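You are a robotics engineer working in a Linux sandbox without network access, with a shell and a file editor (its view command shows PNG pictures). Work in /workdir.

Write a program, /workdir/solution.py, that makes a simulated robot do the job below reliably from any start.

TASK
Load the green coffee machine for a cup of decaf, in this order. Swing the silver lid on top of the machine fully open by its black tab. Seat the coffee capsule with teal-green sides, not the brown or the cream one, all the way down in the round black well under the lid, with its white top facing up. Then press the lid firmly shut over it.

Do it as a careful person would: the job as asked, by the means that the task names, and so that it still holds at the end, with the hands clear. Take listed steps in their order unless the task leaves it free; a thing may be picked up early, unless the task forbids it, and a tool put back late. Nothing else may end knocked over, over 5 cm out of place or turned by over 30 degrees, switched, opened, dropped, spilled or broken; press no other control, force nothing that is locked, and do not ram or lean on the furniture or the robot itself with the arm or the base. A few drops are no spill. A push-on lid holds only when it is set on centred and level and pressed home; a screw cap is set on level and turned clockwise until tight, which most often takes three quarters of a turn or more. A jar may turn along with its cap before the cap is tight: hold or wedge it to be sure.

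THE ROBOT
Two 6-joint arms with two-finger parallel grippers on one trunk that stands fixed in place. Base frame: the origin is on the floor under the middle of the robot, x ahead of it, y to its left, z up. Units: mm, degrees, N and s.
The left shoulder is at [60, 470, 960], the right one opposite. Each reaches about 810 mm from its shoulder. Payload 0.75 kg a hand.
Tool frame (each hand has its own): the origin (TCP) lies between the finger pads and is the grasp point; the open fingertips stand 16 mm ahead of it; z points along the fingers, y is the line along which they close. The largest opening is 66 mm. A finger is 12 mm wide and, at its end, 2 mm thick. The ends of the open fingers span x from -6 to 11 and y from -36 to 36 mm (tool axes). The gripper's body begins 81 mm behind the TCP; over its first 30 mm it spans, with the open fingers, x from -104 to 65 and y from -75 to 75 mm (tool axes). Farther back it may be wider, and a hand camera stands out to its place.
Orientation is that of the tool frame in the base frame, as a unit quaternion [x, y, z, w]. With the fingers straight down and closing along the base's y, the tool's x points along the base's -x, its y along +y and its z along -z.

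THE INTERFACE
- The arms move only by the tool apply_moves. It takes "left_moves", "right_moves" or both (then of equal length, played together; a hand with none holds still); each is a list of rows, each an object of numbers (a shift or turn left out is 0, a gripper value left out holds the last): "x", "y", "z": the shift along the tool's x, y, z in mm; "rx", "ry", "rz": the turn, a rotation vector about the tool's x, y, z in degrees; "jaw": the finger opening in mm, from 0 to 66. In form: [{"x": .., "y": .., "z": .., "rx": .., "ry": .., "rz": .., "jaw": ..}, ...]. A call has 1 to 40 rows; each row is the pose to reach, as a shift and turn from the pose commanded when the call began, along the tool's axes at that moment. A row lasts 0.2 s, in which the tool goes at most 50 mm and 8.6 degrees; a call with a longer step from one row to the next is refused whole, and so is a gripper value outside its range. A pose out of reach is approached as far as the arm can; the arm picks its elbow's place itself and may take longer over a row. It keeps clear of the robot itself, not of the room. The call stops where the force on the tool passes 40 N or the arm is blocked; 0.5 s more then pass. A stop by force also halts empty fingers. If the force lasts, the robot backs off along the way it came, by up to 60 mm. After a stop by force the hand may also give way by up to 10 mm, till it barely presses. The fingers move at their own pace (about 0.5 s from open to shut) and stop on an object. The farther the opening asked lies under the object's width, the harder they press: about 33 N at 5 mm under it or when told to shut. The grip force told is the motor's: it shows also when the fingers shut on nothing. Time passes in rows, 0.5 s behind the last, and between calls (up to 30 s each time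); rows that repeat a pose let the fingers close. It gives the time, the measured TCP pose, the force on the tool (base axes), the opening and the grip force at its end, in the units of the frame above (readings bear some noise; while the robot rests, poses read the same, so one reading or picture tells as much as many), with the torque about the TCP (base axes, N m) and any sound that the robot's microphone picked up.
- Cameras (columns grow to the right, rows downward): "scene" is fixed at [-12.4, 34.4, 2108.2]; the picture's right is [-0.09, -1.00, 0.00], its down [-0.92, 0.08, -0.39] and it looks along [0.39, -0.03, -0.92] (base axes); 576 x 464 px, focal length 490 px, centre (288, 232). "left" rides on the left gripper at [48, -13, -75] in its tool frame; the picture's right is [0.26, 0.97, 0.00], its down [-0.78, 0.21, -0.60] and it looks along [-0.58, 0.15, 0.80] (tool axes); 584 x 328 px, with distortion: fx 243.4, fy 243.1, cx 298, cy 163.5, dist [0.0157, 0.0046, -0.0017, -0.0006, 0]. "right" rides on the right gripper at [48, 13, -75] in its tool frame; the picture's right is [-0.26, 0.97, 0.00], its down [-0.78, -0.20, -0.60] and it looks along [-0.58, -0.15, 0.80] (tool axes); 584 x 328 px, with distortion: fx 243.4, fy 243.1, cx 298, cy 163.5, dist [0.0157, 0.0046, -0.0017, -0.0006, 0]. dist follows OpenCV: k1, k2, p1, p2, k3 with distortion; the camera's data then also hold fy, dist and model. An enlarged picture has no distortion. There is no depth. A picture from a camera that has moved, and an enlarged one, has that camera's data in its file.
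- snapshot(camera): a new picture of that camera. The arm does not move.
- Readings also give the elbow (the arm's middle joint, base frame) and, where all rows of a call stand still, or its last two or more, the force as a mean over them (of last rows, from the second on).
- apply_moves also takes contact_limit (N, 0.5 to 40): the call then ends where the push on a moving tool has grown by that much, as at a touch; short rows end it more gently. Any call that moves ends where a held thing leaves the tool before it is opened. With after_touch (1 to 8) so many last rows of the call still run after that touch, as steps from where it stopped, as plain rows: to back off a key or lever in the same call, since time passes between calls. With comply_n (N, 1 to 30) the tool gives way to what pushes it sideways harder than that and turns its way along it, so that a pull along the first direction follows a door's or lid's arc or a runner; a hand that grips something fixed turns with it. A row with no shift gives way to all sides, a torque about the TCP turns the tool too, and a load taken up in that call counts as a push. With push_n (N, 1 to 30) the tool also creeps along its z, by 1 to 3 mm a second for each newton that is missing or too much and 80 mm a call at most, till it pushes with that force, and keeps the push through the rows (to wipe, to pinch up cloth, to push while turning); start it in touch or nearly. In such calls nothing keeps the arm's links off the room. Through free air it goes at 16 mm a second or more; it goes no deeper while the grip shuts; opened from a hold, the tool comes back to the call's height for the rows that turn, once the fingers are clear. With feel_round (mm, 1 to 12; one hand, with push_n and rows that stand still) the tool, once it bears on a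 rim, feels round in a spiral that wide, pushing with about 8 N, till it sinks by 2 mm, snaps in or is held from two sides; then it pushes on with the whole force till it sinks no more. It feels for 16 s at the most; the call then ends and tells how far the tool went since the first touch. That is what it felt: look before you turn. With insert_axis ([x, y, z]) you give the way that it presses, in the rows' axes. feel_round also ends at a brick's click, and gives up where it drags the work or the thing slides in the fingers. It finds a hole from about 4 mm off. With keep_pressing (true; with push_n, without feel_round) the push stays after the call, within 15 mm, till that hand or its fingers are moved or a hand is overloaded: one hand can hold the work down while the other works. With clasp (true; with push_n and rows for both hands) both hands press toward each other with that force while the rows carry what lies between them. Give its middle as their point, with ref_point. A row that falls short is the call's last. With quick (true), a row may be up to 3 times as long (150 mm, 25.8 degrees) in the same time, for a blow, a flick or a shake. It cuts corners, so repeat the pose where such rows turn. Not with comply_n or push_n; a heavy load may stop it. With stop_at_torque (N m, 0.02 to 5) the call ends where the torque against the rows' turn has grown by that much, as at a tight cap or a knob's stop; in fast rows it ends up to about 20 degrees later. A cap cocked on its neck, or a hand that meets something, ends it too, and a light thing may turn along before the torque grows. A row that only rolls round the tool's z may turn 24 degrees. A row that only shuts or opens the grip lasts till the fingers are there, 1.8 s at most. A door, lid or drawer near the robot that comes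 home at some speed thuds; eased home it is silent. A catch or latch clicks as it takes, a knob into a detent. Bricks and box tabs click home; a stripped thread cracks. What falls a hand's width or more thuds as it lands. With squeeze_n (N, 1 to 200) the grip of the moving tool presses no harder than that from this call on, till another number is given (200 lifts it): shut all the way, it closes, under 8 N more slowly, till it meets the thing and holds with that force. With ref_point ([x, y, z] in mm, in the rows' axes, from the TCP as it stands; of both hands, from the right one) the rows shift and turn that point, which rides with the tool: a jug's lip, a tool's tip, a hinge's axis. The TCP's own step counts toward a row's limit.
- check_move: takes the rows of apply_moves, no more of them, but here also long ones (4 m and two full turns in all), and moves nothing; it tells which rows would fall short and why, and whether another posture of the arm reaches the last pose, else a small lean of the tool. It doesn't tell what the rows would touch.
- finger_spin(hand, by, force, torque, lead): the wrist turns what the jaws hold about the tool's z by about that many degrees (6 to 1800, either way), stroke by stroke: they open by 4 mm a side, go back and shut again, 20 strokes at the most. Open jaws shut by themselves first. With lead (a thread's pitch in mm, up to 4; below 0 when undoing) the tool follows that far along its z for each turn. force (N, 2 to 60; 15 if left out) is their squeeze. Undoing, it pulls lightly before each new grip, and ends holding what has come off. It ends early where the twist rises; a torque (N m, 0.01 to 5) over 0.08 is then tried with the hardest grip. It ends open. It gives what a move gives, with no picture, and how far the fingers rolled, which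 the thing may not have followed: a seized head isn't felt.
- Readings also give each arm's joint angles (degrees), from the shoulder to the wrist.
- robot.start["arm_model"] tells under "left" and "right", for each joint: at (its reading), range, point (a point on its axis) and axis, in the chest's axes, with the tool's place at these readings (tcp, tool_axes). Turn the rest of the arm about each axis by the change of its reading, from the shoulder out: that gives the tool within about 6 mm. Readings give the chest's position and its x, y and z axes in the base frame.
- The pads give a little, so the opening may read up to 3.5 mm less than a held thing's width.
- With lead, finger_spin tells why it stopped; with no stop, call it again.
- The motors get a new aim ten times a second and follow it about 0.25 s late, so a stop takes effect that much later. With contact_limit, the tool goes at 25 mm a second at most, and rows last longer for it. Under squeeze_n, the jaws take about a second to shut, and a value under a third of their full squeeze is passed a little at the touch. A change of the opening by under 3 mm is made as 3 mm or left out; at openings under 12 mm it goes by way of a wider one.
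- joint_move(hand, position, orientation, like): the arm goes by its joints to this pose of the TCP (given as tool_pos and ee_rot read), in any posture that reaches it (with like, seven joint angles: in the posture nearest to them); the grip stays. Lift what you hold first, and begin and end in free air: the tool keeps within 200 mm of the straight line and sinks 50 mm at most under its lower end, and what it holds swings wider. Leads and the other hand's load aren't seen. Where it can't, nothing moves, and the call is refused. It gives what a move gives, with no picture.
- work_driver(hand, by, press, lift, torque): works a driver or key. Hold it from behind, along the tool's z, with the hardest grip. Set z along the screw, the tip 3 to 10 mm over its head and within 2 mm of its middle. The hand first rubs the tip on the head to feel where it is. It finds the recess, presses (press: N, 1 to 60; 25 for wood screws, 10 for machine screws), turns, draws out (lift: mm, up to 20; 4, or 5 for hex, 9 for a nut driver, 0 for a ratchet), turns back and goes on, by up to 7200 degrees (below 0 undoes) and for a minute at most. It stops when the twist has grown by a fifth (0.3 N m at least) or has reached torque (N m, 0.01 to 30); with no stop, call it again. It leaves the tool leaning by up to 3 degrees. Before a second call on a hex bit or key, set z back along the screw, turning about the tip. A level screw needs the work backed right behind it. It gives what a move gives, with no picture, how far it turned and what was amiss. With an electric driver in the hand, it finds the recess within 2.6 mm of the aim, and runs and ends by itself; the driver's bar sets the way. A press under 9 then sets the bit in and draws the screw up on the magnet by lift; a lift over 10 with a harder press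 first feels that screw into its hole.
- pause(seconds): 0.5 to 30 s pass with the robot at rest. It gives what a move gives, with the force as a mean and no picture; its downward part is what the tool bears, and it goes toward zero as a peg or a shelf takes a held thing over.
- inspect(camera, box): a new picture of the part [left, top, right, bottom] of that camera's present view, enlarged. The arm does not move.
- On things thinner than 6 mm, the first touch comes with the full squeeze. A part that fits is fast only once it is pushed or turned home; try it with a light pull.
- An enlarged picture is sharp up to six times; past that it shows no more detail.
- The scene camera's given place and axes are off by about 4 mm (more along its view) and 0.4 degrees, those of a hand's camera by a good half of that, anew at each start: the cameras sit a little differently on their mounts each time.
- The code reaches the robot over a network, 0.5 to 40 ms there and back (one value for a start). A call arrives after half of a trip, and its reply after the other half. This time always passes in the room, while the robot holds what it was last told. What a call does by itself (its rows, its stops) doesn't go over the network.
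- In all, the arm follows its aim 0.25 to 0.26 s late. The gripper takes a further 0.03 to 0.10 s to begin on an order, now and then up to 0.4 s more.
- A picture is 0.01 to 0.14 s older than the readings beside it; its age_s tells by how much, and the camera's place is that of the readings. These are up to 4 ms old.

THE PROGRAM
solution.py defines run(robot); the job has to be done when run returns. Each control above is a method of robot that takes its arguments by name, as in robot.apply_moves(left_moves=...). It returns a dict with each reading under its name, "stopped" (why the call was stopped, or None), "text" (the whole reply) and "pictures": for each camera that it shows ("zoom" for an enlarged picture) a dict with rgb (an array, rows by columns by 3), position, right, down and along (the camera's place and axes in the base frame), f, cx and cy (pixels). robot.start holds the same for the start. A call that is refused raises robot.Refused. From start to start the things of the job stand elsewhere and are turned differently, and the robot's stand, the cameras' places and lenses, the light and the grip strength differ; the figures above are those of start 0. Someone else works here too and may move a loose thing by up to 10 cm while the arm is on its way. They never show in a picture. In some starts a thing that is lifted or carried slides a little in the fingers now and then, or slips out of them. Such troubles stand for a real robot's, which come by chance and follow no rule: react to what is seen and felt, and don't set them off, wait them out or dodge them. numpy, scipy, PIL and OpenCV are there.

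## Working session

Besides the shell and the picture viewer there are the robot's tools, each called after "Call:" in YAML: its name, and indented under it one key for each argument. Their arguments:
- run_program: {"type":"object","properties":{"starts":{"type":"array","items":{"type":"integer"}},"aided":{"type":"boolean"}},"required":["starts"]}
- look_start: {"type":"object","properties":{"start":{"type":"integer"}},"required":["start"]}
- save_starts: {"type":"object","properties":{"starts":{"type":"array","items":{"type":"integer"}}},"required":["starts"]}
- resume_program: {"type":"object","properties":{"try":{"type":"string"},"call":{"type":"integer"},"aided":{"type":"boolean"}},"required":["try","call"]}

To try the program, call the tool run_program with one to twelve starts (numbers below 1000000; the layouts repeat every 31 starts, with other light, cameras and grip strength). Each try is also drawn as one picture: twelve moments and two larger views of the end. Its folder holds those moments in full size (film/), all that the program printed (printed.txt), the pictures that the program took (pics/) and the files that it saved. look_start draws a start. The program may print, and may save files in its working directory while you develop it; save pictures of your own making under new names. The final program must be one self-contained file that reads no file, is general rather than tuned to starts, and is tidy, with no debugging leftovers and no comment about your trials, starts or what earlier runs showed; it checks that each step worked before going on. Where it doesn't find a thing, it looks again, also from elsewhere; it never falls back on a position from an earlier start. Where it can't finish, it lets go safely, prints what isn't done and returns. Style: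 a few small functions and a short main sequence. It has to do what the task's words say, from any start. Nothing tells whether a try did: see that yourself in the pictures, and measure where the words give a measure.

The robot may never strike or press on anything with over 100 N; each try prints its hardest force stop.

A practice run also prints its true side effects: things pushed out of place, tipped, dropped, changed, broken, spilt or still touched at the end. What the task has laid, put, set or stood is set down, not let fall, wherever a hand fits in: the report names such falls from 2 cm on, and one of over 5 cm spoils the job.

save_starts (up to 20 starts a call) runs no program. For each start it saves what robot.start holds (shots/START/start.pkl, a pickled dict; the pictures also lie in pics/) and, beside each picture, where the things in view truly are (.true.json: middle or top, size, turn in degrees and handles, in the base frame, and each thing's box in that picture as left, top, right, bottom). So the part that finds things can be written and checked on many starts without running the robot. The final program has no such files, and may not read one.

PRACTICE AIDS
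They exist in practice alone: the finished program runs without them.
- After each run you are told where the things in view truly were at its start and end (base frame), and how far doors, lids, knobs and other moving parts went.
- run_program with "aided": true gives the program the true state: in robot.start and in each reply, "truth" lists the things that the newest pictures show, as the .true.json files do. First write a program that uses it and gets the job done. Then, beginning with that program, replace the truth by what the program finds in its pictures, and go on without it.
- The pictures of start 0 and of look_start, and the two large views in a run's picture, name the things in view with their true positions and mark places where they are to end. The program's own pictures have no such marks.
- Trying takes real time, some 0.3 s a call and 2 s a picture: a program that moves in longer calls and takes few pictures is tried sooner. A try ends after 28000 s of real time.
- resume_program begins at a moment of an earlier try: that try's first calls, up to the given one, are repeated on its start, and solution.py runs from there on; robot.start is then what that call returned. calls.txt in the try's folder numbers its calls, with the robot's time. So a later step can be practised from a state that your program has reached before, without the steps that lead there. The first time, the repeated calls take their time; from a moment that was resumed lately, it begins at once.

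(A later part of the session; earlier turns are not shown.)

```bash
cd /workdir && ls && wc -l src/*.py && cat src/e_task.py
```

```text
bundle.py
dev.py
dv.py
e1.py
e2.py
e3.py
e4.py
e5.py
ed.py
final.py
fit0.py
lg.sh
lg2.sh
lg3.sh
lib0.py
mg.py
mk.sh
mont.py
pics
pk.py
runs
shots
solution.py
src
src_v14
start0
summ.py
t1.py
t10.py
t11.py
t12.py
t13.py
t14.py
t15.py
t16.py
t17.py
t18.py
t19.py
t2.py
t20.py
t21.py
t22.py
t3.py
t4.py
t5.py
t6.py
t7.py
t8.py
t9.py
v
  132 src/a_geom.py
  154 src/b_vision.py
  161 src/c_arm.py
  100 src/d_find.py
  411 src/e_task.py
   73 src/x1.py
   56 src/x2.py
   36 src/x3.py
   15 src/x4.py
   16 src/x5.py
 1154 total
# ---------------------------------------------------------------- handling the capsule

PINCH = np.array([2.0, 0.0, 9.0])
FINGERTIP = np.array([0.0, 0.0, 16.0])
MOST_STRETCH = 0.93
LOADING_TILT = 54
CAPSULE_SPACE = block((-45, 45), (-45, 45), (-30, 50), 1)
HAND = np.array([(x, y, z) for z, xs, ys in ((16, (0,), (-36, 36)), (-40, (-25, 25), (-62, 62)), (-90, (-35, 35), (-75, 75)),
                                             (-80, (-110, 70), (-35, 35)), (-200, (-50, 50), (-50, 50)))
                 for x in xs for y in ys])


def holding(point, R, offset=PINCH):
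    """The pose that puts a point of the hand at a place."""
    return point - R @ offset, R


def backed(pose, distance):
    return pose[0] - distance * pose[1][:, 2], pose[1]


def raised(pose, distance):
    return pose[0] + distance * Z, pose[1]


def is_upright(pose):
    return pose[1][2, 2] > 0.9


def sight(arm, shape, pose, space, limit, sway=3, is_round=False):
    """Look at a thing with the hand camera, and correct the arm's readings by where it shows.
    A round thing tells nothing of a turn about its axis."""
    view = arm.look(placed(pose, space))
    if arm.held:
        view.hide(placed(composed(arm.pose, arm.held), drum(CAPSULE_RADIUS + 3, -3, CAPSULE_HEIGHT + 3)))
    rolls = [(pose[0], turn(roll * view.axes[:, 2]) @ pose[1]) for roll in ((0,) if limit < 20 else (0, -5, 5, -10, 10))]
    seen, _ = max((slide(view, shape, start, int(view.f[0] / 4)) for start in rolls), key=lambda trial: trial[1])
    seen, share = fit(view, shape, seen, (15, 15, 15, sway, sway, sway))
    if is_round:
        seen = seen[0], turn(np.degrees(np.cross(pose[1][:, 2], seen[1][:, 2]))) @ pose[1]
    if share < 0.55 or length(seen[0] - pose[0]) > limit:
        raise Unfinished(f"the {arm.side} hand's camera does not show the thing where it was")
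    arm.correct(seen, pose)
    return view, seen


def check_hold(arm):
    """Measure how the capsule sits between the fingers: it may have slid or swivelled."""
    view, fits = arm.look(placed(composed(arm.pose, arm.held), CAPSULE_SPACE)), []
    for R in (turn(angle * Y) for angle in (0, -25, 25, -50, 50)):
        start = composed(arm.pose, composed(holding(PINCH, R), arm.held))
        start, _ = slide(view, CAPSULE_SIDE, start, int(view.f[0] / 6))
        fits.append(fit(view, CAPSULE_SIDE, start, (6, 6, 6, 15, 15, 15)))
        if fits[-1][1] > 0.85:
            break
    seen, share = max(fits, key=lambda trial: trial[1])
    if share < 0.6:
        arm.grip(0)
        raise Unfinished(f"the capsule does not sit well in the {arm.side} hand")
    arm.held = within_frame(arm.pose, seen)


def foot_shows(arm):
    """Whether the hand camera sees the held capsule's side down to its foot."""
    pose = composed(arm.pose, arm.held)
    view, foot = arm.look(placed(pose, CAPSULE_SPACE)), placed(pose, circle(CAPSULE_FOOT, 3))
    return view.sample(GREEN, foot)[length(foot - view.eye).argmin()] > 0.4


def pick(arm, capsule, grasp):
    """Close in on the capsule along the fingers, looking again at each stop; grip and lift it."""
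    shape = CAPSULE_SHAPE if is_upright(capsule) else CAPSULE_SHAPE[:1]
    arm.via(*backed(grasp, 110), jaw=OPEN)
    if not is_teal(*sight(arm, shape, capsule, 1.4 * CAPSULE_SPACE, 45, 5, is_round=True)):
        raise Unfinished("this capsule is not the teal one")
    for distance, within, sway in ((60, 5, 2), (25, 3, 0.3), (0, 2, 0.3), (0, 2, 0.3)):
        arm.go(*backed(grasp, distance), within=within, step=10)
        sight(arm, shape, capsule, CAPSULE_SPACE, 15, sway, is_round=True)
        if length(arm.pose[0] - grasp[0]) < 2.5:
            break
    if length(arm.pose[0] - grasp[0]) > 5:
        raise Unfinished(f"the {arm.side} hand does not get to the capsule")
    arm.grip(0, squeeze_n=12)
    arm.held = within_frame(arm.pose, capsule)
    arm.source = capsule, grasp, list(arm.trail), (arm.shift, arm.twist)
    arm.go(*raised(grasp, 30), step=8)
    arm.trail.pop()


def release(arm):
    arm.held = None
    arm.grip(arm.gap + 10)


def set_down(arm, place, R):
    """Lower the capsule until it bears on the counter where it is to rest, and let it go."""
    def over(height):
        spot = underside(placed(place, CAPSULE_POINTS))
        return spot + height * Z - underside(placed(arm.held, CAPSULE_POINTS) @ R.T), R
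    arm.go(*over(30), within=5)
    with contextlib.suppress(Unfinished):
        check_hold(arm)
    if arm.held:
        arm.go(*over(-3), within=4, step=6, tries=2)
        release(arm)
        arm.grip(OPEN)


def put_back(arm):
    """Set the held capsule down where it was taken from."""
    capsule, grasp, trail, correction = arm.source
    arm.back_out()
    arm.shift, arm.twist = correction
    arm.go(*raised(grasp, 45))
    arm.trail = list(trail)
    set_down(arm, capsule, grasp[1])


# ---------------------------------------------------------------- the job

class Job:
    """The two arms, and the machine as it was last seen."""

    def __init__(self, robot):
        self.robot = robot
        self.left = Arm(robot, "left", (np.array([280.0, 380, 1230]), tool(45, -20)))
        self.right = Arm(robot, "right", (np.array([250.0, -560, 1160]), tool(10, -10)))
        self.machine, self.lid, self.correction = None, 0.0, (np.zeros(3), np.eye(3))

    def at(self, *point):
        return placed(self.machine, point)

    def facing(self, tilt, yaw=0):
        return self.machine[1] @ tool(tilt, yaw)

    def leaning(self, point, tilt, yaw, offset=PINCH):
        """The left hand's pose at a point of the machine, leaning no more than its reach demands."""
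        poses = [holding(self.at(*point), self.facing(t, yaw), offset) for t in np.arange(tilt, 80)]
        return next((pose for pose in poses if self.left.stretch(pose) < MOST_STRETCH), poses[-1])

    @property
    def porch(self):
        """A pose before the machine that the left hand passes between the counter and the top."""
        return self.leaning((-125, -45, 25), 54, -15)

    def way_in(self, arm):
        """The poses that an arm passes between its rest and the counter."""
        return [self.porch] if arm is self.left else []

    def is_clear(self, poses):
        """Whether the hand keeps clear of the machine on its way through these poses."""
        points = (np.vstack([placed(pose, HAND) for pose in route(poses)]) - self.machine[0]) @ self.machine[1]
        return np.maximum(MACHINE_SPACE.min(0) - points, points - MACHINE_SPACE.max(0))[:, :2].max(1).min() > 12

    def rest(self):
        for arm in (self.left, self.right):
            if arm.held:
                put_back(arm)
            arm.retire()

    def search(self, find, name):
        """Look for a thing with the scene camera, then with the hand cameras from place to place.
        find takes a wide picture and the means to enlarge a part of it."""
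        found = find(overview(self.robot), functools.partial(enlarged, self.robot))
        for arm, point, yaw in ((self.right, (250, -400, 1200), 20), (self.right, (230, -260, 1200), 50),
                                (self.left, (220, 280, 1210), -50)):
            if not found:
                arm.go(np.array(point, float), tool(5, yaw))
                found = find(arm.look(), arm.look)
                arm.retire()
        if not found:
            raise Unfinished(f"{name} is not to be seen")
        return found

    def survey(self):
        """Find the machine and the angle of its lid; give the picture of the lid."""
        height = self.machine and self.machine[0][2]
        self.machine = self.search(lambda wide, _: find_machine(self.robot, wide, self.lid, height), "the coffee machine")
        view = enlarged(self.robot, placed(self.machine, LID_SPACE))
        self.lid = lid_angle(view, self.machine)
        return view

    def sight_machine(self, limit=15):
        return sight(self.left, machine_shape(self.lid), self.machine, LID_SPACE, limit)

    def face_machine(self):
        """Bring the left hand before the machine and measure its place from there."""
        self.left.via(*self.leaning((-125, 5, 80), 58, -10), jaw=OPEN)
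        self.sight_machine(45)
        self.correction = self.left.shift, self.left.twist

    def at_tab(self, angle, back=0):
        """The pose with one finger on either face of the tab, the lid being at an angle."""
        R = turn(-angle * X) @ turn(8 * Y) @ turn(90 * X) @ tool(90, 0)
        return backed((self.at(*swung((-14, -49, 38), angle)), self.machine[1] @ R), back)

    def swing(self, end):
        """Take the tab loosely between the fingers and lead it round the hinge to an angle,
        pulling more briskly while its catch holds."""
        arm, start = self.left, self.lid
        arm.via(*self.at_tab(start, 100), jaw=36)
        self.sight_machine(25)
        arm.go(*self.at_tab(start, 55), within=4)
        self.sight_machine()
        arm.go(*self.at_tab(start, 35), jaw=22, within=2.5)
        if not arm.go(*self.at_tab(start), step=6, within=6, tries=2):
            raise Unfinished("the fingers do not get round the tab")
        beyond, pace = end + 7 * np.sign(end - start), 5
        for angle in np.linspace(start, beyond, int(abs(end - start) / 15) + 2)[1:]:
            pace = 5 if arm.go(*self.at_tab(angle), step=pace, within=7, tries=2) else 2 * pace
            if pace > 20:
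                raise Unfinished("the lid does not follow the fingers")
        self.lid = end
        arm.go(*self.at_tab(end), step=5)
        arm.go(*self.at_tab(end, 60), step=12)
        arm.trail.pop()
        arm.go(*self.at_tab(end, 100))


def open_lid(job):
    for _ in range(3):
        job.survey()
        if job.lid > LID_OPEN - 3:
            return
        job.face_machine()
        job.swing(LID_OPEN)
        job.left.retire()
    raise Unfinished("the lid does not stay open")


def find_capsule(job, wide, enlarge):
    """Look closely at every likely spot on the counter that an arm can reach."""
    counter = job.machine[0][2] - MACHINE_HEIGHT
    for spot in capsule_spots(wide, counter):
        if min(length(spot - arm.pivots[1]) for arm in (job.left, job.right)) < 800:
            capsule = examine(enlarge(placed((spot, np.eye(3)), CAPSULE_SPACE)), spot)
            if capsule:
                return raised(capsule, counter - placed(capsule, CAPSULE_POINTS)[:, 2].min())


def grasps(job, arm, capsule, tilt, height=18):
    """The easiest ways to grip the capsule across its axis with the hand at a tilt, by the
    angle that the fingers then make with that axis."""
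    axis = capsule[1][:, 2]
    point = placed(capsule, (height if axis[2] > -0.7 else CAPSULE_HEIGHT - height) * Z)
    radial, options, found = heading(point - arm.pivots[1]), [], {}
    for yaw in radial + np.arange(-170, 180, 10) if abs(axis[2]) > 0.7 else heading(axis) + np.array([0, 180]):
        grasp = holding(point, tool(tilt, yaw))
        stretch = max(arm.stretch(pose) for pose in (grasp, backed(grasp, 110)))
        angle = (tilt + 90 * round(np.arctan2(axis @ turn(yaw * Z)[:, 0], axis[2]) * 2 / np.pi)) % 360
        if stretch < MOST_STRETCH:
            options.append((abs(yaw - radial) / 200 + max(stretch, 0.8), angle, grasp))
    for _, angle, grasp in sorted(options, key=lambda option: option[0]):
        way = [*job.way_in(arm), backed(grasp, 110), grasp, raised(grasp, 30), *job.way_in(arm)]
        if angle not in found and job.is_clear(way) and arm.can_follow(way):
            found[angle] = grasp
    return found


def loading_grasp(job, capsule):
    """A way for the left hand to take the capsule that also serves at the well, if there is one."""
    return grasps(job, job.left, capsule, LOADING_TILT, 21).get(LOADING_TILT)


def carry_way(arm, take, put):
    """The way from one grasp to another, by a pose in which the wrist is not rolled."""
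    middle = (take[0] + put[0]) / 2
    tilt = np.degrees(np.arccos(-(take[1][2, 2] + put[1][2, 2]) / 2))
    return [raised(pose, 45) for pose in (take, (middle, tool(tilt, heading(middle - arm.pivots[1]))), put)]


def plan_move(job, capsule):
    """The first of the fewest moves that stand the capsule on a bare spot from which it can be
    loaded: the arm, its grasps before and after, and the capsule's new pose. A move that ends
    at another tilt than it began with tips the capsule over."""
    bare = bareness(overview(job.robot), job.machine, capsule)
    spots = [job.at(x, y, -MACHINE_HEIGHT) for y in (-175, -200, -150, -280, -360) for x in (-105, -125, -85)]
    places = [pose for spot in spots if bare(spot + np.vstack([circle(20, 0), circle(45, 0)])) > 0.9
              for pose in resting_poses(spot)] + [capsule]

    @functools.cache
    def holds(k):
        return {(arm, angle): grasp for arm in (job.right, job.left) for tilt in (33, 45, 50, 9, -40)
                for angle, grasp in grasps(job, arm, places[k], tilt).items()}
    others = range(len(places) - 1)
    goals = [k for k in others if is_upright(places[k]) and loading_grasp(job, places[k])]
    for _ in range(3):
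        for k, ((arm, angle), take) in itertools.product(goals, holds(-1).items()):
            put = holds(k).get((arm, angle))
            if put:
                way = carry_way(arm, take, put)
                if job.is_clear(way) and arm.can_follow([*job.way_in(arm), *way]):
                    return arm, take, put, places[k]
        useful = {hold for k in goals for hold in holds(k)}
        strain = {k: min((hold[0].stretch(holds(k)[hold]) for hold in useful & holds(k).keys()), default=1) for k in others}
        goals = sorted((k for k in others if strain[k] < 1), key=strain.get)
    raise Unfinished("the capsule is out of reach")


def fetch(job, arm, capsule, grasp):
    for pose in job.way_in(arm):
        arm.via(*pose)
    pick(arm, capsule, grasp)


def bring_near(job, capsule):
    arm, take, put, place = plan_move(job, capsule)
    fetch(job, arm, capsule, take)
    for pose in carry_way(arm, take, put):
        arm.go(*pose)
    arm.trail.append(raised(backed(put, 60), 40))
    set_down(arm, place, put[1])


def over_well(job, x, height):
    """The pose that holds the capsule's foot over a point, as upright as the arm's reach allows."""
    foot, axes = job.left.held
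    R = job.leaning((0, 0, 60), np.clip(np.degrees(np.arctan2(-axes[0, 2], -axes[2, 2])), 50, 70), 2)[1]
    if (R @ axes)[2, 2] < 0.83:
        raise Unfinished("the capsule hangs askew in the hand")
    lowest = (CAPSULE_POINTS @ (R @ axes).T)[:, 2].min()
    return holding(job.at(x, 0, height - lowest), R, foot)


def insert(job):
    """Carry the held capsule over the well and lower it until the fingers near the rim.
    Let go only if it went down freely and the well's wall hides its foot."""
    arm = job.left
    arm.go(*job.porch)
    arm.shift, arm.twist = job.correction
    check_hold(arm)
    arm.via(*over_well(job, -110, 45))
    for x in (-75, -50):
        arm.go(*over_well(job, x, 40), within=4)
        job.sight_machine(25)
    arm.go(*over_well(job, -5, 44), within=4)
    check_hold(arm)
    above, R = over_well(job, 0, WELL_HEIGHT + 6)
    low = np.array([*above[:2], holding(job.at(0, 0, WELL_HEIGHT + 4), R)[0][2]])
    arm.go(above, R, within=2)
    if arm.go(low, R, within=11, step=4, tries=1) and not foot_shows(arm):
        arm.go(low, R, within=2.5, step=4, tries=1)
        release(arm)
    arm.go(above + 5 * Z, R, step=8)
    if arm.held:
        raise Unfinished("the capsule does not go into the well")


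def is_seated(view, machine):
    """Whether a picture from above shows the capsule's white top, level, at its place in the well."""
    seen, _ = slide(view, CAPSULE_SHAPE[1:], machine, int(8 * view.f[0] / view.depth(machine[0])))
    seen, share = fit(view, CAPSULE_SHAPE[1:], seen, (5, 5, 0.1, 0.1, 0.1, 0.1), (6, 4, 4))
    top = placed(seen, circle(15, CAPSULE_HEIGHT))
    white = np.median(view.sample(WHITE, top)) > 0.6 and np.median(view.sample(GREEN, top)) < 0.2
    return white and share > 0.7 and length(seen[0] - machine[0]) < 8


def load_capsule(job):
    for _ in range(6):
        if is_seated(job.survey(), job.machine):
            return
        capsule = job.search(functools.partial(find_capsule, job), "the teal capsule")
        grasp = loading_grasp(job, capsule)
        if grasp:
            fetch(job, job.left, capsule, grasp)
            insert(job)
        else:
            bring_near(job, capsule)
        job.rest()
    raise Unfinished("the capsule does not come to sit in the well")


def shut_lid(job):
    arm = job.left
    job.survey()
    job.face_machine()
    if job.lid > 15:
        job.swing(0)
    job.lid = 0
    press = job.leaning((0, -44, 42), 50, -10, FINGERTIP)
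    arm.go(*raised(backed(press, 70), 10), jaw=OPEN)
    job.sight_machine(25)
    arm.go(*raised(press, 25), jaw=0, within=4)
    arm.go(*raised(press, 6), step=6, within=4, tries=2)
    arm.send([raised(arm.aim, -depth) for depth in (*range(6, 48, 6), 48, 48, 48, 48, 32, 16, 0)])
    arm.go(*raised(press, 35))
    arm.go(*job.leaning((-90, -20, 45), 60, -5), jaw=OPEN)
    view, seen = job.sight_machine()
    if lid_angle(view, seen) > 2:
        raise Unfinished("the lid does not stay shut")


def attempt(job, step, tries):
    """Do a step, starting afresh from the arms' rests after any trouble; tell whether it got done."""
    for _ in range(tries):
        try:
            job.rest()
            step(job)
            return True
        except (Unfinished, job.robot.Refused) as trouble:
            print(f"{step.__name__}: {trouble}")
    return False


def run(robot):
    job = Job(robot)
    steps = [(open_lid, 3, "open the lid"), (load_capsule, 6, "seat the capsule"), (shut_lid, 3, "shut the lid")]
    while steps and attempt(job, *steps[0][:2]):
        steps.pop(0)
    attempt(job, Job.rest, 2)
    print("Not done: " + ", ".join(step[2] for step in steps) if steps else "The machine is loaded and shut.")
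```

```bash
cd /workdir && cat src/a_geom.py src/b_vision.py
```

```text
"""Load the coffee machine: swing its lid open, seat the decaf capsule, press the lid shut.

Things are found in the scene picture and measured again with the hand cameras, by fitting
the outlines of simple solids. The left hand works at the machine; the right hand brings the
capsule within its reach. Lengths are in mm, angles in degrees; a pose is (point, rotation).
"""
import contextlib
import functools
import itertools

import cv2
import numpy as np
from scipy.ndimage import map_coordinates
from scipy.spatial import ConvexHull
from scipy.spatial.transform import Rotation

X, Y, Z = np.eye(3)


class Unfinished(Exception):
    """A step could not be done."""


# ---------------------------------------------------------------- geometry

def turn(vector):
    """The rotation by a rotation vector in degrees."""
    return cv2.Rodrigues(np.radians(np.asarray(vector, float)))[0]


def rotvec(R):
    return Rotation.from_matrix(R).as_rotvec(degrees=True)


def length(v):
    return np.linalg.norm(v, axis=-1)


def heading(v):
    return np.degrees(np.arctan2(v[1], v[0]))


def placed(pose, points):
    """Points given in the frame of a pose."""
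    return np.asarray(points, float) @ pose[1].T + pose[0]


def composed(pose, other):
    """Another pose, given in the frame of a pose."""
    return placed(pose, other[0]), pose[1] @ other[1]


def within_frame(pose, other):
    """Another pose as it lies in the frame of a pose."""
    return (other[0] - pose[0]) @ pose[1], pose[1].T @ other[1]


def tool(tilt, yaw):
    """The hand leaning from straight down toward a heading, its fingers closing level."""
    return turn(yaw * Z) @ turn((180 - tilt) * Y)


def between(a, b, step, angle):
    """Poses on the straight way from a to b, without a itself."""
    w = rotvec(b[1] @ a[1].T)
    n = int(np.ceil(max(length(b[0] - a[0]) / step, length(w) / angle, 1e-6)))
    return [(a[0] + (b[0] - a[0]) * t, turn(w * t) @ a[1]) for t in np.arange(1, n + 1) / n]


def route(poses):
    """Poses along the straight legs from each of these to the next."""
    return [pose for a, b in zip(poses, poses[1:]) for pose in between(a, b, 40, 15)]


# ---------------------------------------------------------------- shapes

CAPSULE_RADIUS, CAPSULE_FOOT, CAPSULE_HEIGHT = 18.0, 15.2, 24.8
WELL_HEIGHT = 32.0
MACHINE_HEIGHT = 200.0
PIVOT = np.array([0.0, 41.0, 37.0])
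LID_OPEN = 100.0


def block(x, y, z, radius):
    """Surface points of a box with rounded edges."""
    ways = np.array([w for w in itertools.product((-1, -0.4, 0.4, 1), repeat=3) if 1 in np.abs(w)])
    low, high = np.transpose([x, y, z])
    return np.where(ways > 0, high - radius, low + radius) + radius * ways / length(ways)[:, None]


def circle(radius, z, n=40):
    angles = np.linspace(0, 2 * np.pi, n, endpoint=False)
    return np.column_stack([radius * np.cos(angles), radius * np.sin(angles), np.full(n, z)])


def drum(radius, bottom, top):
    return np.vstack([circle(radius, bottom), circle(radius, top)])


def solid(colour, points):
    """A convex solid. A shape is a list of them."""
    return colour, points, np.unique(ConvexHull(points).equations.round(6), axis=0)


def swung(points, angle):
    return (np.asarray(points, float) - PIVOT) @ turn(-angle * X).T + PIVOT


def machine_shape(lid):
    """The machine's top with the lid at an angle. The origin is the well's floor, +y leads to the hinge."""
    return [solid("black", swung(block((-20, 20), (-60, -33), (35, 41), 2), lid)),
            solid("silver", swung(block((-31.7, 31.7), (-33, 40), (33.3, 41.2), 1.5), lid)),
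            solid("black", drum(28, 0, WELL_HEIGHT)),
            solid("black", block((-24, 24), (37, 47), (-2, 31), 2)),
            solid("green", block((-70, 70), (-60, 175), (-42, 0), 11))]


MACHINE_BODY = [solid("green", block((-70, 70), (49, 175), (-188, 0), 11)),
                solid("black", block((-69, 184.5), (-71, 175), (-MACHINE_HEIGHT, -185), 2)),
                *(solid("white", drum(11, 3, 4) + (x, 115, 0)) for x in (-30, 30))]
CAPSULE_POINTS = np.vstack([circle(CAPSULE_FOOT, 0), circle(CAPSULE_RADIUS, CAPSULE_HEIGHT)])
CAPSULE_TOP = drum(CAPSULE_RADIUS - 0.4, CAPSULE_HEIGHT, CAPSULE_HEIGHT + 0.05)
CAPSULE_SHAPE = [solid("green", CAPSULE_POINTS), solid("white", CAPSULE_TOP)]
CAPSULE_SIDE = [solid("green", CAPSULE_POINTS), solid("any", CAPSULE_TOP)]


def finger_points(gap, side):
    """A finger in the tool frame, with a margin."""
    sections = ((20, (-7, 11), 5), (-33, (-28, 25), 28), (-55, (-34, 32), 31))
    return np.array([(x, side * (gap / 2 + y), z) for z, xs, wide in sections for x in xs for y in (-3, wide)])


# ---------------------------------------------------------------- fitting shapes to pictures

CUES = ("black", "white", "green")
BLACK, WHITE, GREEN = range(3)


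class View:
    """A picture without distortion, with its camera and an image for each colour cue."""

    def __init__(self, picture):
        self.rgb = picture["rgb"]
        self.eye = np.array(picture["position"], float)
        self.axes = np.column_stack([picture[k] for k in ("right", "down", "along")])
        self.f = np.array([picture["f"], picture.get("fy", picture["f"])])
        self.centre = np.array([picture["cx"], picture["cy"]])
        self.size = np.array(self.rgb.shape[1::-1])
        self.hidden = np.zeros(self.rgb.shape[:2], np.uint8)
        red, green, blue = cv2.split(cv2.GaussianBlur(self.rgb.astype(np.float32), (0, 0), 1.0))
        self.cues = [-np.sqrt((red + green + blue) / 3 + 2) / 6,
                     np.minimum(red, blue) / 120,
                     4 * (green - red) / (green + red + 40)]
        self.slopes = {}

    def depth(self, points):
        return (points - self.eye) @ self.axes[:, 2]

    def pixels(self, points):
        seen = (points - self.eye) @ self.axes
        return seen[..., :2] / seen[..., 2:] * self.f + self.centre

    def shows(self, point):
        return self.depth(point) > 0 and (np.abs(self.pixels(point) - self.size / 2) < self.size / 2).all()

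    def rays(self, pixels):
        flat = (np.asarray(pixels, float) - self.centre) / self.f
        return flat @ self.axes[:, :2].T + self.axes[:, 2]

    def at_height(self, pixels, z):
        ray = self.rays(pixels)
        return self.eye + ray * (z - self.eye[2]) / ray[..., 2:]

    def sample(self, cue, points):
        return map_coordinates(self.cues[cue], self.pixels(points).T[::-1] - 0.5, order=1, mode="nearest")

    def hide(self, points):
        corners = self.pixels(points[self.depth(points) > 3]).clip(-2e4, 2e4).astype(np.int32)
        cv2.fillConvexPoly(self.hidden, cv2.convexHull(corners), 1)

    def box_round(self, points):
        """The part of the picture, of the picture's proportions, that shows these points."""
        px = self.pixels(points)
        low, high = px.min(0), px.max(0)
        span = self.size * np.clip(((high - low) / self.size).max(), 1 / 6, 1)
        corner = np.clip((low + high - span) / 2, 0, self.size - span)
        return [int(v) for v in (*corner, *(corner + span))]


def first_hit(shape, eye, rays):
    """For each ray, the number of the solid that it meets first, or -1."""
    reach = []
    for _, _, planes in shape:
        slope = rays @ planes[:, :3].T + 1e-12
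        t = -(planes[:, :3] @ eye + planes[:, 3]) / slope
        enter, leave = np.where(slope < 0, t, 0).max(1), np.where(slope > 0, t, np.inf).min(1)
        reach.append(np.where(enter < leave, enter, np.inf))
    return np.where(np.isfinite(np.min(reach, 0)), np.argmin(reach, 0), -1)


def outline(view, shape, pose, spacing=4.0):
    """Points on the visible outlines of a shape: their place, the way in the picture in which
    a cue falls off there, the number of that cue, and that of their solid."""
    p, R = pose
    parts = []
    for k, (_, points, _) in enumerate(shape):
        points = points @ R.T + p
        points = points[view.depth(points) > 10]
        if len(points) < 4:
            continue
        ring = points[ConvexHull(view.pixels(points)).vertices]
        ring = np.vstack([ring, ring[:1]])
        sides = np.diff(view.pixels(ring), axis=0)
        run = np.r_[0, np.cumsum(length(sides))]
        at = np.arange(0, run[-1], spacing)
        out = sides[np.searchsorted(run, at, "right") - 1] @ [[0, -1], [1, 0]]
        parts.append((np.transpose([np.interp(at, run, c) for c in ring.T]),
                      out / length(out)[:, None], np.full(len(at), k)))
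    if not parts:
        return np.zeros((0, 3)), np.zeros((0, 2)), np.zeros(0, int), np.zeros(0, int)
    points, out, owner = map(np.concatenate, zip(*parts))
    px = view.pixels(points)
    keep = ((px > 3) & (px < view.size - 4)).all(1)
    keep[keep] = view.hidden[px[keep, 1].astype(int), px[keep, 0].astype(int)] == 0
    points, out, owner, px = points[keep], out[keep], owner[keep], px[keep]
    inner, outer = (first_hit(shape, (view.eye - p) @ R, view.rays(px + s * out) @ R) for s in (-1.5, 1.5))
    cues = np.array([CUES.index(s[0]) if s[0] in CUES else len(CUES) for s in shape] + [len(CUES)])
    sign = np.sign(cues[outer] - cues[inner])
    keep = (inner == owner) & (sign != 0)
    return points[keep], (out * sign[:, None])[keep], np.minimum(cues[inner], cues[outer])[keep], owner[keep]


def find_edges(view, px, out, cue, reach):
    """How far along its normal the picture's edge lies from each point, and how clear it is."""
    steps = np.arange(-reach - 1.0, reach + 2)
    at = (px[:, None] + steps[:, None] * out[:, None] - 0.5).T[::-1]
    values = np.choose(cue, [map_coordinates(image, at, order=1, mode="nearest") for image in view.cues])
    fall, steps = values[:-2] - values[2:], steps[1:-1]
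    merit = (np.minimum(fall, 0.25) + 0.2 * fall) * np.exp(-0.5 * (steps[:, None] / reach) ** 2)
    best, n = merit.argmax(0).clip(1, len(steps) - 2), np.arange(len(px))
    a, b, c = fall[best - 1, n], fall[best, n], fall[best + 1, n]
    finer = np.clip(0.5 * (a - c) / np.minimum(a - 2 * b + c, -1e-6), -1, 1)
    return steps[best] + finer, np.clip(b / 0.15, 0, 1) * (b > 0.04)


def slide(view, shape, pose, reach, blur=3.0):
    """Slide a shape across the picture, by up to reach pixels, to where its outline suits best."""
    points, out, cue, _ = outline(view, shape, pose)
    if (reach, blur) not in view.slopes:
        slopes = [np.gradient(cv2.GaussianBlur(image, (0, 0), blur)) for image in view.cues]
        view.slopes[reach, blur] = np.pad(np.clip(slopes, -0.2 / blur, 0.2 / blur), [(0, 0)] * 2 + [(reach, reach)] * 2)
    score = np.zeros((2 * reach + 1,) * 2)
    for (u, v), normal, k in zip(view.pixels(points).astype(int), out, cue):
        down, right = view.slopes[reach, blur][k, :, v:v + 2 * reach + 1, u:u + 2 * reach + 1]
        score -= normal[0] * right + normal[1] * down
    shift = np.array(np.unravel_index(score.argmax(), score.shape)[::-1]) - reach
    return (pose[0] + view.axes[:, :2] @ (shift / view.f) * view.depth(pose[0]), pose[1]), score.max()


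def agreement(view, shape, pose):
    """The share of a shape's outline that lies on edges of the picture."""
    points, out, cue, _ = outline(view, shape, pose)
    miss, clear = find_edges(view, view.pixels(points), out, cue, 4)
    good = (clear > 0) & (np.abs(miss) < 2.5)
    return good.sum() / max(len(good), 12)


def fit(view, shape, pose, doubt, reaches=(16, 12, 8, 6, 4, 4)):
    """Move a shape so that its outline lies on the picture's edges. doubt tells how far the
    given pose may be off, along and about x, y and z."""
    p, R = pose
    firm = 1 / np.square(doubt)
    for reach in reaches:
        points, out, cue, _ = outline(view, shape, (p, R))
        px = view.pixels(points)
        miss, clear = find_edges(view, px, out, cue, reach)
        motions = [*np.eye(3), *(np.radians(np.cross(axis, points - p)) for axis in np.eye(3))]
        J = np.transpose([((view.pixels(points + 0.01 * m) - px) * out).sum(1) * 100 for m in motions])
        back, step = np.r_[pose[0] - p, rotvec(pose[1] @ R.T)], np.zeros(6)
        for _ in range(5):
            weight = clear / 9 / (1 + (3 * (miss - J @ step) / reach) ** 2)
            step = np.linalg.solve(J.T * weight @ J + np.diag(firm), J.T @ (weight * miss) + firm * back)
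        p, R = p + step[:3], turn(step[3:]) @ R
    return (p, R), agreement(view, shape, (p, R))
```

```bash
cd /workdir && cat src/c_arm.py src/d_find.py; cat mk.sh; cat src/x2.py
```

```text
# ---------------------------------------------------------------- the arms

OPEN = 66.0
PLAY = np.array([0.17, 1.05, 0.45, 0.17, 0.4, 0.15])


class Arm:
    """One arm. Its poses are true ones, as far as the hand camera has told how the readings
    are off; its commands lead the joints by the dead band of their friction."""

    JOINTS = [0, 1, 3, 4, 5, 6]

    def __init__(self, robot, side, rest):
        self.robot, self.side, self.rest = robot, side, rest
        model, chest = robot.start["arm_model"][side], np.array(robot.start["chest position"])
        self.zero, self.limits, self.axes, self.pivots = (
            np.array(model[k], float)[self.JOINTS] for k in ("at", "range", "axis", "point"))
        self.pivots += chest
        self.tip = np.array(model["tcp"]) + chest, Rotation.from_matrix(np.transpose(model["tool_axes"])).as_matrix()
        self.shift, self.twist = np.zeros(3), np.eye(3)
        self.play, self.slack = PLAY, np.zeros(6)
        self.trail, self.held, self.source = [], None, None
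        self.note(robot.start)
        self.aim, self.aim_q = self.read, self.q
        camera = View(robot.start["pictures"][side])
        self.camera, self.mount = camera, ((camera.eye - self.read[0]) @ self.read[1], self.read[1].T @ camera.axes)

    def forward(self, q):
        R, t, pivots, axes = np.eye(3), np.zeros(3), [], []
        for axis, pivot, angle in zip(self.axes, self.pivots, q - self.zero):
            pivots.append(R @ pivot + t)
            axes.append(R @ axis)
            joint = turn(axis * angle)
            t, R = t + R @ (pivot - joint @ pivot), R @ joint
        return (R @ self.tip[0] + t, R @ self.tip[1]), np.array(pivots), np.array(axes)

    def inverse(self, pose, q):
        """The joint angles near q that give a pose as read, and by how much they miss it."""
        for _ in range(60):
            (p, R), pivots, axes = self.forward(q)
            miss = np.r_[pose[0] - p, 3.5 * rotvec(pose[1] @ R.T)]
            if length(miss) < 0.02:
                break
            J = np.vstack([np.radians(np.cross(axes, p - pivots)).T, 3.5 * axes.T])
            step = np.linalg.solve(J.T @ J + 0.005 * np.eye(6), J.T @ miss)
            q = np.clip(q + step / max(1, np.abs(step).max() / 15), *self.limits.T)
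        return q, length(miss)

    def stretch(self, pose):
        """The wrist's distance from the shoulder, as a share of the most that it can be."""
        shoulder, elbow, wrist = self.pivots[[1, 2, 4]]
        hand = length(self.tip[0] - wrist)
        return length(pose[0] - hand * pose[1][:, 2] - shoulder) / (length(elbow - shoulder) + length(wrist - elbow))

    def can_follow(self, poses):
        """Whether the arm can go from its rest straight through these poses."""
        q = self.inverse(self.rest, self.zero)[0]
        for pose in route([self.rest, *poses]):
            q, miss = self.inverse(pose, q)
            if miss > 1 or np.abs(q[:, None] - self.limits).min() < 6:
                return False
        return True

    def note(self, reply):
        self.read = np.array(reply[self.side + "_tool_pos"]), Rotation.from_quat(reply[self.side + "_ee_rot"]).as_matrix()
        self.q = self.inverse(self.read, np.array(reply[self.side + "_joint angles"])[self.JOINTS])[0]
        self.gap = reply[self.side + "_finger_gap"]

    @property
    def pose(self):
        return self.read[0] + self.shift, self.twist @ self.read[1]

    def send(self, aims, jaw=None, **options):
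        """Command these poses in one call; tell whether it ran to its end."""
        p, R = self.aim
        rows = [dict(zip(("x", "y", "z", "rx", "ry", "rz"), map(float, [*(a - p) @ R, *rotvec(R.T @ b)])),
                     **({} if jaw is None else {"jaw": float(jaw)})) for a, b in aims]
        reply = self.robot.apply_moves(**{self.side + "_moves": rows}, **options)
        self.note(reply)
        if reply["stopped"]:
            self.aim, self.aim_q, self.slack = self.read, self.q, np.zeros(6)
        else:
            self.aim = aims[-1]
            self.aim_q = self.inverse(self.aim, self.q)[0]
        if self.held and self.gap < 20:
            self.held = None
            raise Unfinished(f"the capsule has slipped out of the {self.side} hand")
        return not reply["stopped"]

    def follow(self, path, jaw=None):
        """Go along closely spaced poses in one call; tell whether it ran to its end."""
        q, slack, aims = self.q, self.slack, [self.aim]
        sag, before = self.aim_q - self.q - slack, (self.q, slack)
        for p, R in path:
            goal, miss = self.inverse((p - self.shift, self.twist.T @ R), q)
            if miss > 2:
                raise Unfinished(f"the {self.side} arm cannot reach {np.round(p)}")
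            q, slack = goal, np.clip(slack + 15 * (goal - q), -self.play, self.play)
            aims += between(aims[-1], self.forward(np.clip(q + sag + slack, *self.limits.T))[0], 45, 8)
        self.slack = slack
        if not all(self.send(aims[i:i + 40], jaw) for i in range(1, len(aims), 40)):
            return False
        crossed = (np.abs(q - before[0]) < 3) & (np.abs(slack - before[1]) > 1.9 * self.play)
        lag = crossed * np.clip(0.4 * (q - self.q) * np.sign(slack), -0.2 * self.play, 0.2 * self.play)
        self.play = np.clip(self.play + lag, 0.6 * PLAY, 1.5 * PLAY)
        self.slack = np.where(crossed, np.sign(slack) * self.play, slack)
        return True

    def go(self, p, R=None, within=12.0, jaw=None, step=25.0, tries=6):
        """Go straight to a pose and correct until the readings are there; tell whether they are.
        The corrections are kept small, so that a hand that is held up does not push hard."""
        goal, stops, misses = (p, self.pose[1] if R is None else R), 0, []
        while len(misses) < tries and sum(misses[1:]) < 20:
            if self.follow(between(self.pose, goal, step, 5), jaw):
                misses.append(length(self.pose[0] - p))
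                if misses[-1] < within:
                    return True
            elif (stops := stops + 1) > 2:
                raise Unfinished(f"the {self.side} arm is held up on its way")
        return False

    def via(self, p, R, **options):
        """Go to a pose in free air that is also to be passed on the way back."""
        self.trail.append((p, R))
        self.go(p, R, **options)

    def back_out(self):
        """Go back the way the arm came, first drawing the fingers out."""
        p, R = self.pose
        if self.trail and length(p - self.trail[-1][0]) > 20:
            self.go(p - 45 * R[:, 2] + 10 * Z, step=10)
        while self.trail:
            self.go(*self.trail.pop(), within=30)

    def retire(self):
        self.back_out()
        self.shift, self.twist = np.zeros(3), np.eye(3)
        if length(self.pose[0] - self.rest[0]) > 30:
            self.go(*self.rest, within=30, jaw=OPEN)

    def grip(self, jaw, **options):
        self.send([self.aim] * 3, jaw, **options)

    def look(self, points=None):
        """A picture from the hand camera, enlarged to these points, with the fingers hidden."""
        p, R = self.pose
        self.camera.eye, self.camera.axes = p + R @ self.mount[0], R @ self.mount[1]
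        box = [0, 0, *self.camera.size.tolist()] if points is None else self.camera.box_round(points)
        view = View(self.robot.inspect(camera=self.side, box=box)["pictures"]["zoom"])
        view.eye, view.axes = p + self.twist @ (view.eye - self.read[0]), self.twist @ view.axes
        for side in (-1, 1):
            view.hide(finger_points(self.gap, side) @ R.T + p)
        return view

    def correct(self, seen, true):
        """A thing whose pose is known was seen at another: put that down to the readings."""
        back = true[1] @ seen[1].T
        self.shift = true[0] + back @ (self.pose[0] - seen[0]) - self.read[0]
        self.twist = back @ self.twist


# ---------------------------------------------------------------- finding things

MACHINE_SPACE = block((-75, 185), (-75, 180), (-150, 45), 1)
LID_SPACE = block((-45, 45), (-85, 65), (-15, 55), 1)


def overview(robot):
    return View(robot.snapshot(camera="scene")["pictures"]["scene"])


def enlarged(robot, points):
    """An enlarged picture of these points from the scene camera."""
    box = View(robot.start["pictures"]["scene"]).box_round(points)
    return View(robot.inspect(camera="scene", box=box)["pictures"]["zoom"])


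def patches(view, mask, z):
    """The patches of a mask, taken to lie at a height: the place, area and span of each."""
    for line in cv2.findContours(mask.astype(np.uint8), cv2.RETR_LIST, cv2.CHAIN_APPROX_NONE)[0]:
        if len(line) > 12 and cv2.contourArea(line, True) < 0:
            flat = view.at_height(line[:, 0] + 0.5, z)[:, :2].astype(np.float32)
            middle, radius = cv2.minEnclosingCircle(flat)
            yield np.array([*middle, z]), cv2.contourArea(cv2.convexHull(flat)), 2 * radius


def find_machine(robot, wide, lid, height=None):
    """Try the machine's shape at all headings on every large green patch of a wide picture;
    give the pose that fits the scene camera's picture, if any does."""
    view, shape = overview(robot), machine_shape(lid) + MACHINE_BODY
    doubt = (40, 40, 0.1 if height else 50, 0.02, 0.02, 10)
    trials = [slide(view, shape, (spot - R @ (60 * Y), R), 32, 1.5)
              for z in ([height] if height else range(1020, 1250, 50))
              for spot, area, _ in patches(wide, wide.cues[GREEN] > 0.12, z) if area > 8000 and view.shows(spot)
              for R in (turn(yaw * Z) for yaw in range(0, 360, 10))]
    for (p, R), _ in sorted(trials, key=lambda trial: -trial[1])[:3]:
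        pose, _ = fit(view, shape, (view.at_height(view.pixels(p), height or p[2]), R), doubt, (6, 5, 4, 3, 3))
        near = enlarged(robot, placed(pose, MACHINE_SPACE))
        pose, _ = fit(near, shape, pose, doubt, (8, 6, 4, 4))
        if agreement(near, machine_shape(lid_angle(near, pose)) + MACHINE_BODY, pose) > 0.55:
            return pose


def lid_angle(view, machine):
    """The angle at which the outlines of the lid and its tab suit a picture best."""
    def merit(angle):
        points, out, cue, owner = outline(view, machine_shape(angle), machine)
        miss, clear = find_edges(view, view.pixels(points), out, cue, 8)
        return (clear * np.exp(-(miss / 4) ** 2))[owner < 2].sum()
    return max(np.arange(0, LID_OPEN + 3), key=merit)


def resting_poses(spot):
    """The ways in which the capsule can rest on a spot: upright, on its top, or on its side."""
    side = turn(np.degrees(np.arctan2(CAPSULE_HEIGHT, CAPSULE_RADIUS - CAPSULE_FOOT)) * Y)
    for R in (np.eye(3), turn(180 * X), *(turn(yaw * Z) @ side for yaw in range(0, 360, 30))):
        yield spot - underside(CAPSULE_POINTS @ R.T), R


def underside(points):
    """The point below the middle of these points, level with the lowest of them."""
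    return np.array([*points[:, :2].mean(0), points[:, 2].min()])


def is_teal(view, pose):
    """Whether any green shows within the capsule's outline, be it only the rim of its top."""
    inside = np.zeros_like(view.hidden)
    cv2.fillConvexPoly(inside, cv2.convexHull(view.pixels(placed(pose, CAPSULE_POINTS)).astype(np.int32)), 1)
    values = view.cues[GREEN][cv2.dilate(inside, None) > 0]
    return len(values) > 0 and np.percentile(values, 97) > min(0.3, np.median(values) + 0.13)


def examine(view, spot):
    """The pose of the teal capsule, if a picture shows it near a spot."""
    reach = int(20 * view.f[0] / view.depth(spot))
    trials = sorted((slide(view, CAPSULE_SHAPE, pose, reach) for pose in resting_poses(spot)), key=lambda trial: -trial[1])
    fits = [fit(view, CAPSULE_SHAPE, pose, (10, 10, 10, 1, 1, 15), (8, 6, 4, 4)) for pose, _ in trials[:3]]
    return next((pose for pose, share in fits if share > 0.8 and is_teal(view, pose)), None)


def capsule_spots(view, z):
    """Spots on a level where a white disc or a small dark green thing shows, the likeliest first."""
    white = cv2.morphologyEx(view.cues[WHITE], cv2.MORPH_TOPHAT, np.ones((27, 27), np.uint8))
    masks = white > 0.35, white > 0.2, view.cues[GREEN] > 0.1, view.cues[GREEN] > 0.55
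    found = [patch for mask in masks for patch in patches(view, mask, z + 20) if 300 < patch[1] < 2200 and patch[2] < 70]
    spots = []
    for spot, _, _ in sorted(found, key=lambda patch: abs(np.log(patch[1] / 850)) + abs(np.log(patch[2] / 36))):
        if all(length((spot - other)[:2]) > 15 for other in spots):
            spots.append(spot - 20 * Z)
    return spots


def bareness(view, machine, capsule):
    """A function that tells which share of some points on the counter is bare but for the capsule."""
    lab = cv2.cvtColor(cv2.blur(view.rgb, (2, 2)), cv2.COLOR_RGB2LAB) * np.array([0.3, 1, 1])

    def colours(points):
        u, v = np.clip(view.pixels(points), 0, view.size - 1).astype(int).T
        return lab[v, u]
    usual = np.median(colours(placed(machine, circle(100, -MACHINE_HEIGHT) - (30, 220, 0))), 0)
    return lambda points: np.mean((length(colours(points) - usual) < 14) | (length(points - capsule[0]) < 55))
cd /workdir; cat src/a_geom.py src/b_vision.py src/c_arm.py src/d_find.py <(echo; echo) src/e_task.py > final.py
if [ "$1" = final ]; then cp final.py solution.py; else cat final.py src/x2.py $1 > solution.py; fi


# ---- dev logging
np.set_printoptions(precision=1,suppress=True,linewidth=200)
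LOG=open('log.txt','w',buffering=1); TRUTH={}; N=[0]
def log(*a): print(f'[{N[0]}]',*a,file=LOG)
def tru():
    c=TRUTH.get('decaf coffee capsule'); l=TRUTH.get('coffee machine lid'); w=TRUTH.get('coffee machine capsule well')
    return (f"cap {[int(v) for v in c['centre']]} t{c['tilt']} " if c else '')+(f"lid {l['now']} " if l else '')+(f"W {[int(v) for v in w['top']]}" if w else '')
class Proxy:
    def __init__(s,r): s.r=r; s.start=r.start; s.Refused=r.Refused
    def __getattr__(s,name):
        def call(**k):
            rep=getattr(s.r,name)(**k); N[0]+=1
            if 'truth' in rep and name in('inspect','snapshot'): TRUTH.clear(); TRUTH.update({t['name']:t for t in rep['truth']})
            if rep.get('stopped') or rep.get('heard'): log('   !',name,'stopped',rep.get('stopped'),'heard',rep.get('heard'))
            if 'push_n' in k: log('   push',rep['text'].split('time')[0][:300],rep['left_contact_force'])
            return rep
        return call
_f,_g,ERR=Arm.follow,Arm.go,[]
def _follow(s,path,jaw=None):
    ok=_f(s,path,jaw); ERR.append(round(float(length(s.pose[0]-path[-1][0])),1) if ok else 'STOP'); return ok
def _go(s,p,*a,**k):
    ERR.clear(); r=_g(s,p,*a,**k)
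    if len(ERR)>2 or not r: log('     go',s.side,np.array(p),ERR,s.play.round(2).tolist()[1:3])
    return r
Arm.follow,Arm.go=_follow,_go
_fit=fit; LAST=[0]
def fit(*a,**k):
    r=_fit(*a,**k); LAST[0]=round(float(r[1]),2); return r
def wrap(name,show,owner=None):
    f=getattr(owner,name) if owner else globals()[name]
    def g(*a,**k):
        try: r=f(*a,**k)
        except Unfinished as e: log(name,'FAILS',e,LAST[0],tru()); raise
        log(name,show(r,*a)); return r
    g.__name__=name
    if owner: setattr(owner,name,g)
    else: globals()[name]=g
def hold(a):
    c=placed(a.held,12.4*Z); return f"gap {a.gap} in hand {c} axis {a.held[1][:,2].round(2).tolist()} est {placed(a.pose,c)}"
wrap('sight',lambda r,a,*_:f"{a.side} {LAST[0]} shift {a.shift} twist {rotvec(a.twist)} | {tru()}")
wrap('check_hold',lambda r,a,*_:f"{LAST[0]} {hold(a)} | {tru()}")
wrap('pick',lambda r,a,c,g:f"{a.side} {hold(a)}")
wrap('survey',lambda r,j:f"{LAST[0]} {j.machine[0]} yaw {rotvec(j.machine[1])[2]:.1f} lid {j.lid} | {tru()}",Job)
wrap('lid_angle',lambda r,*_:f"{r} | {tru()}")
wrap('find_capsule',lambda r,*_:f"{LAST[0]} {r and r[0]} axis {r and r[1][:,2].round(2).tolist()} | {tru()}")
wrap('plan_move',lambda r,*_:f"{r[0].side} take z {r[1][1][:,2].round(2).tolist()} x {r[1][1][:,0].round(2).tolist()} put z {r[2][1][:,2].round(2).tolist()} x {r[2][1][:,0].round(2).tolist()} at {r[3][0]} axis {r[3][1][:,2].round(2).tolist()}")
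wrap('foot_shows',lambda r,a:f'{r} | {tru()}'); wrap('insert',lambda r,*_:'ok'); wrap('put_back',lambda r,*_:tru())
wrap('is_seated',lambda r,*_:f"{r} {LAST[0]} | {tru()}")
_rel=release
def release(a):
    if 'truth' in a.robot.start: a.robot.snapshot(camera='scene')
    log('release',a.side,hold(a),'|',tru()); _rel(a)
_run=run
def run(robot): _run(Proxy(robot))
```

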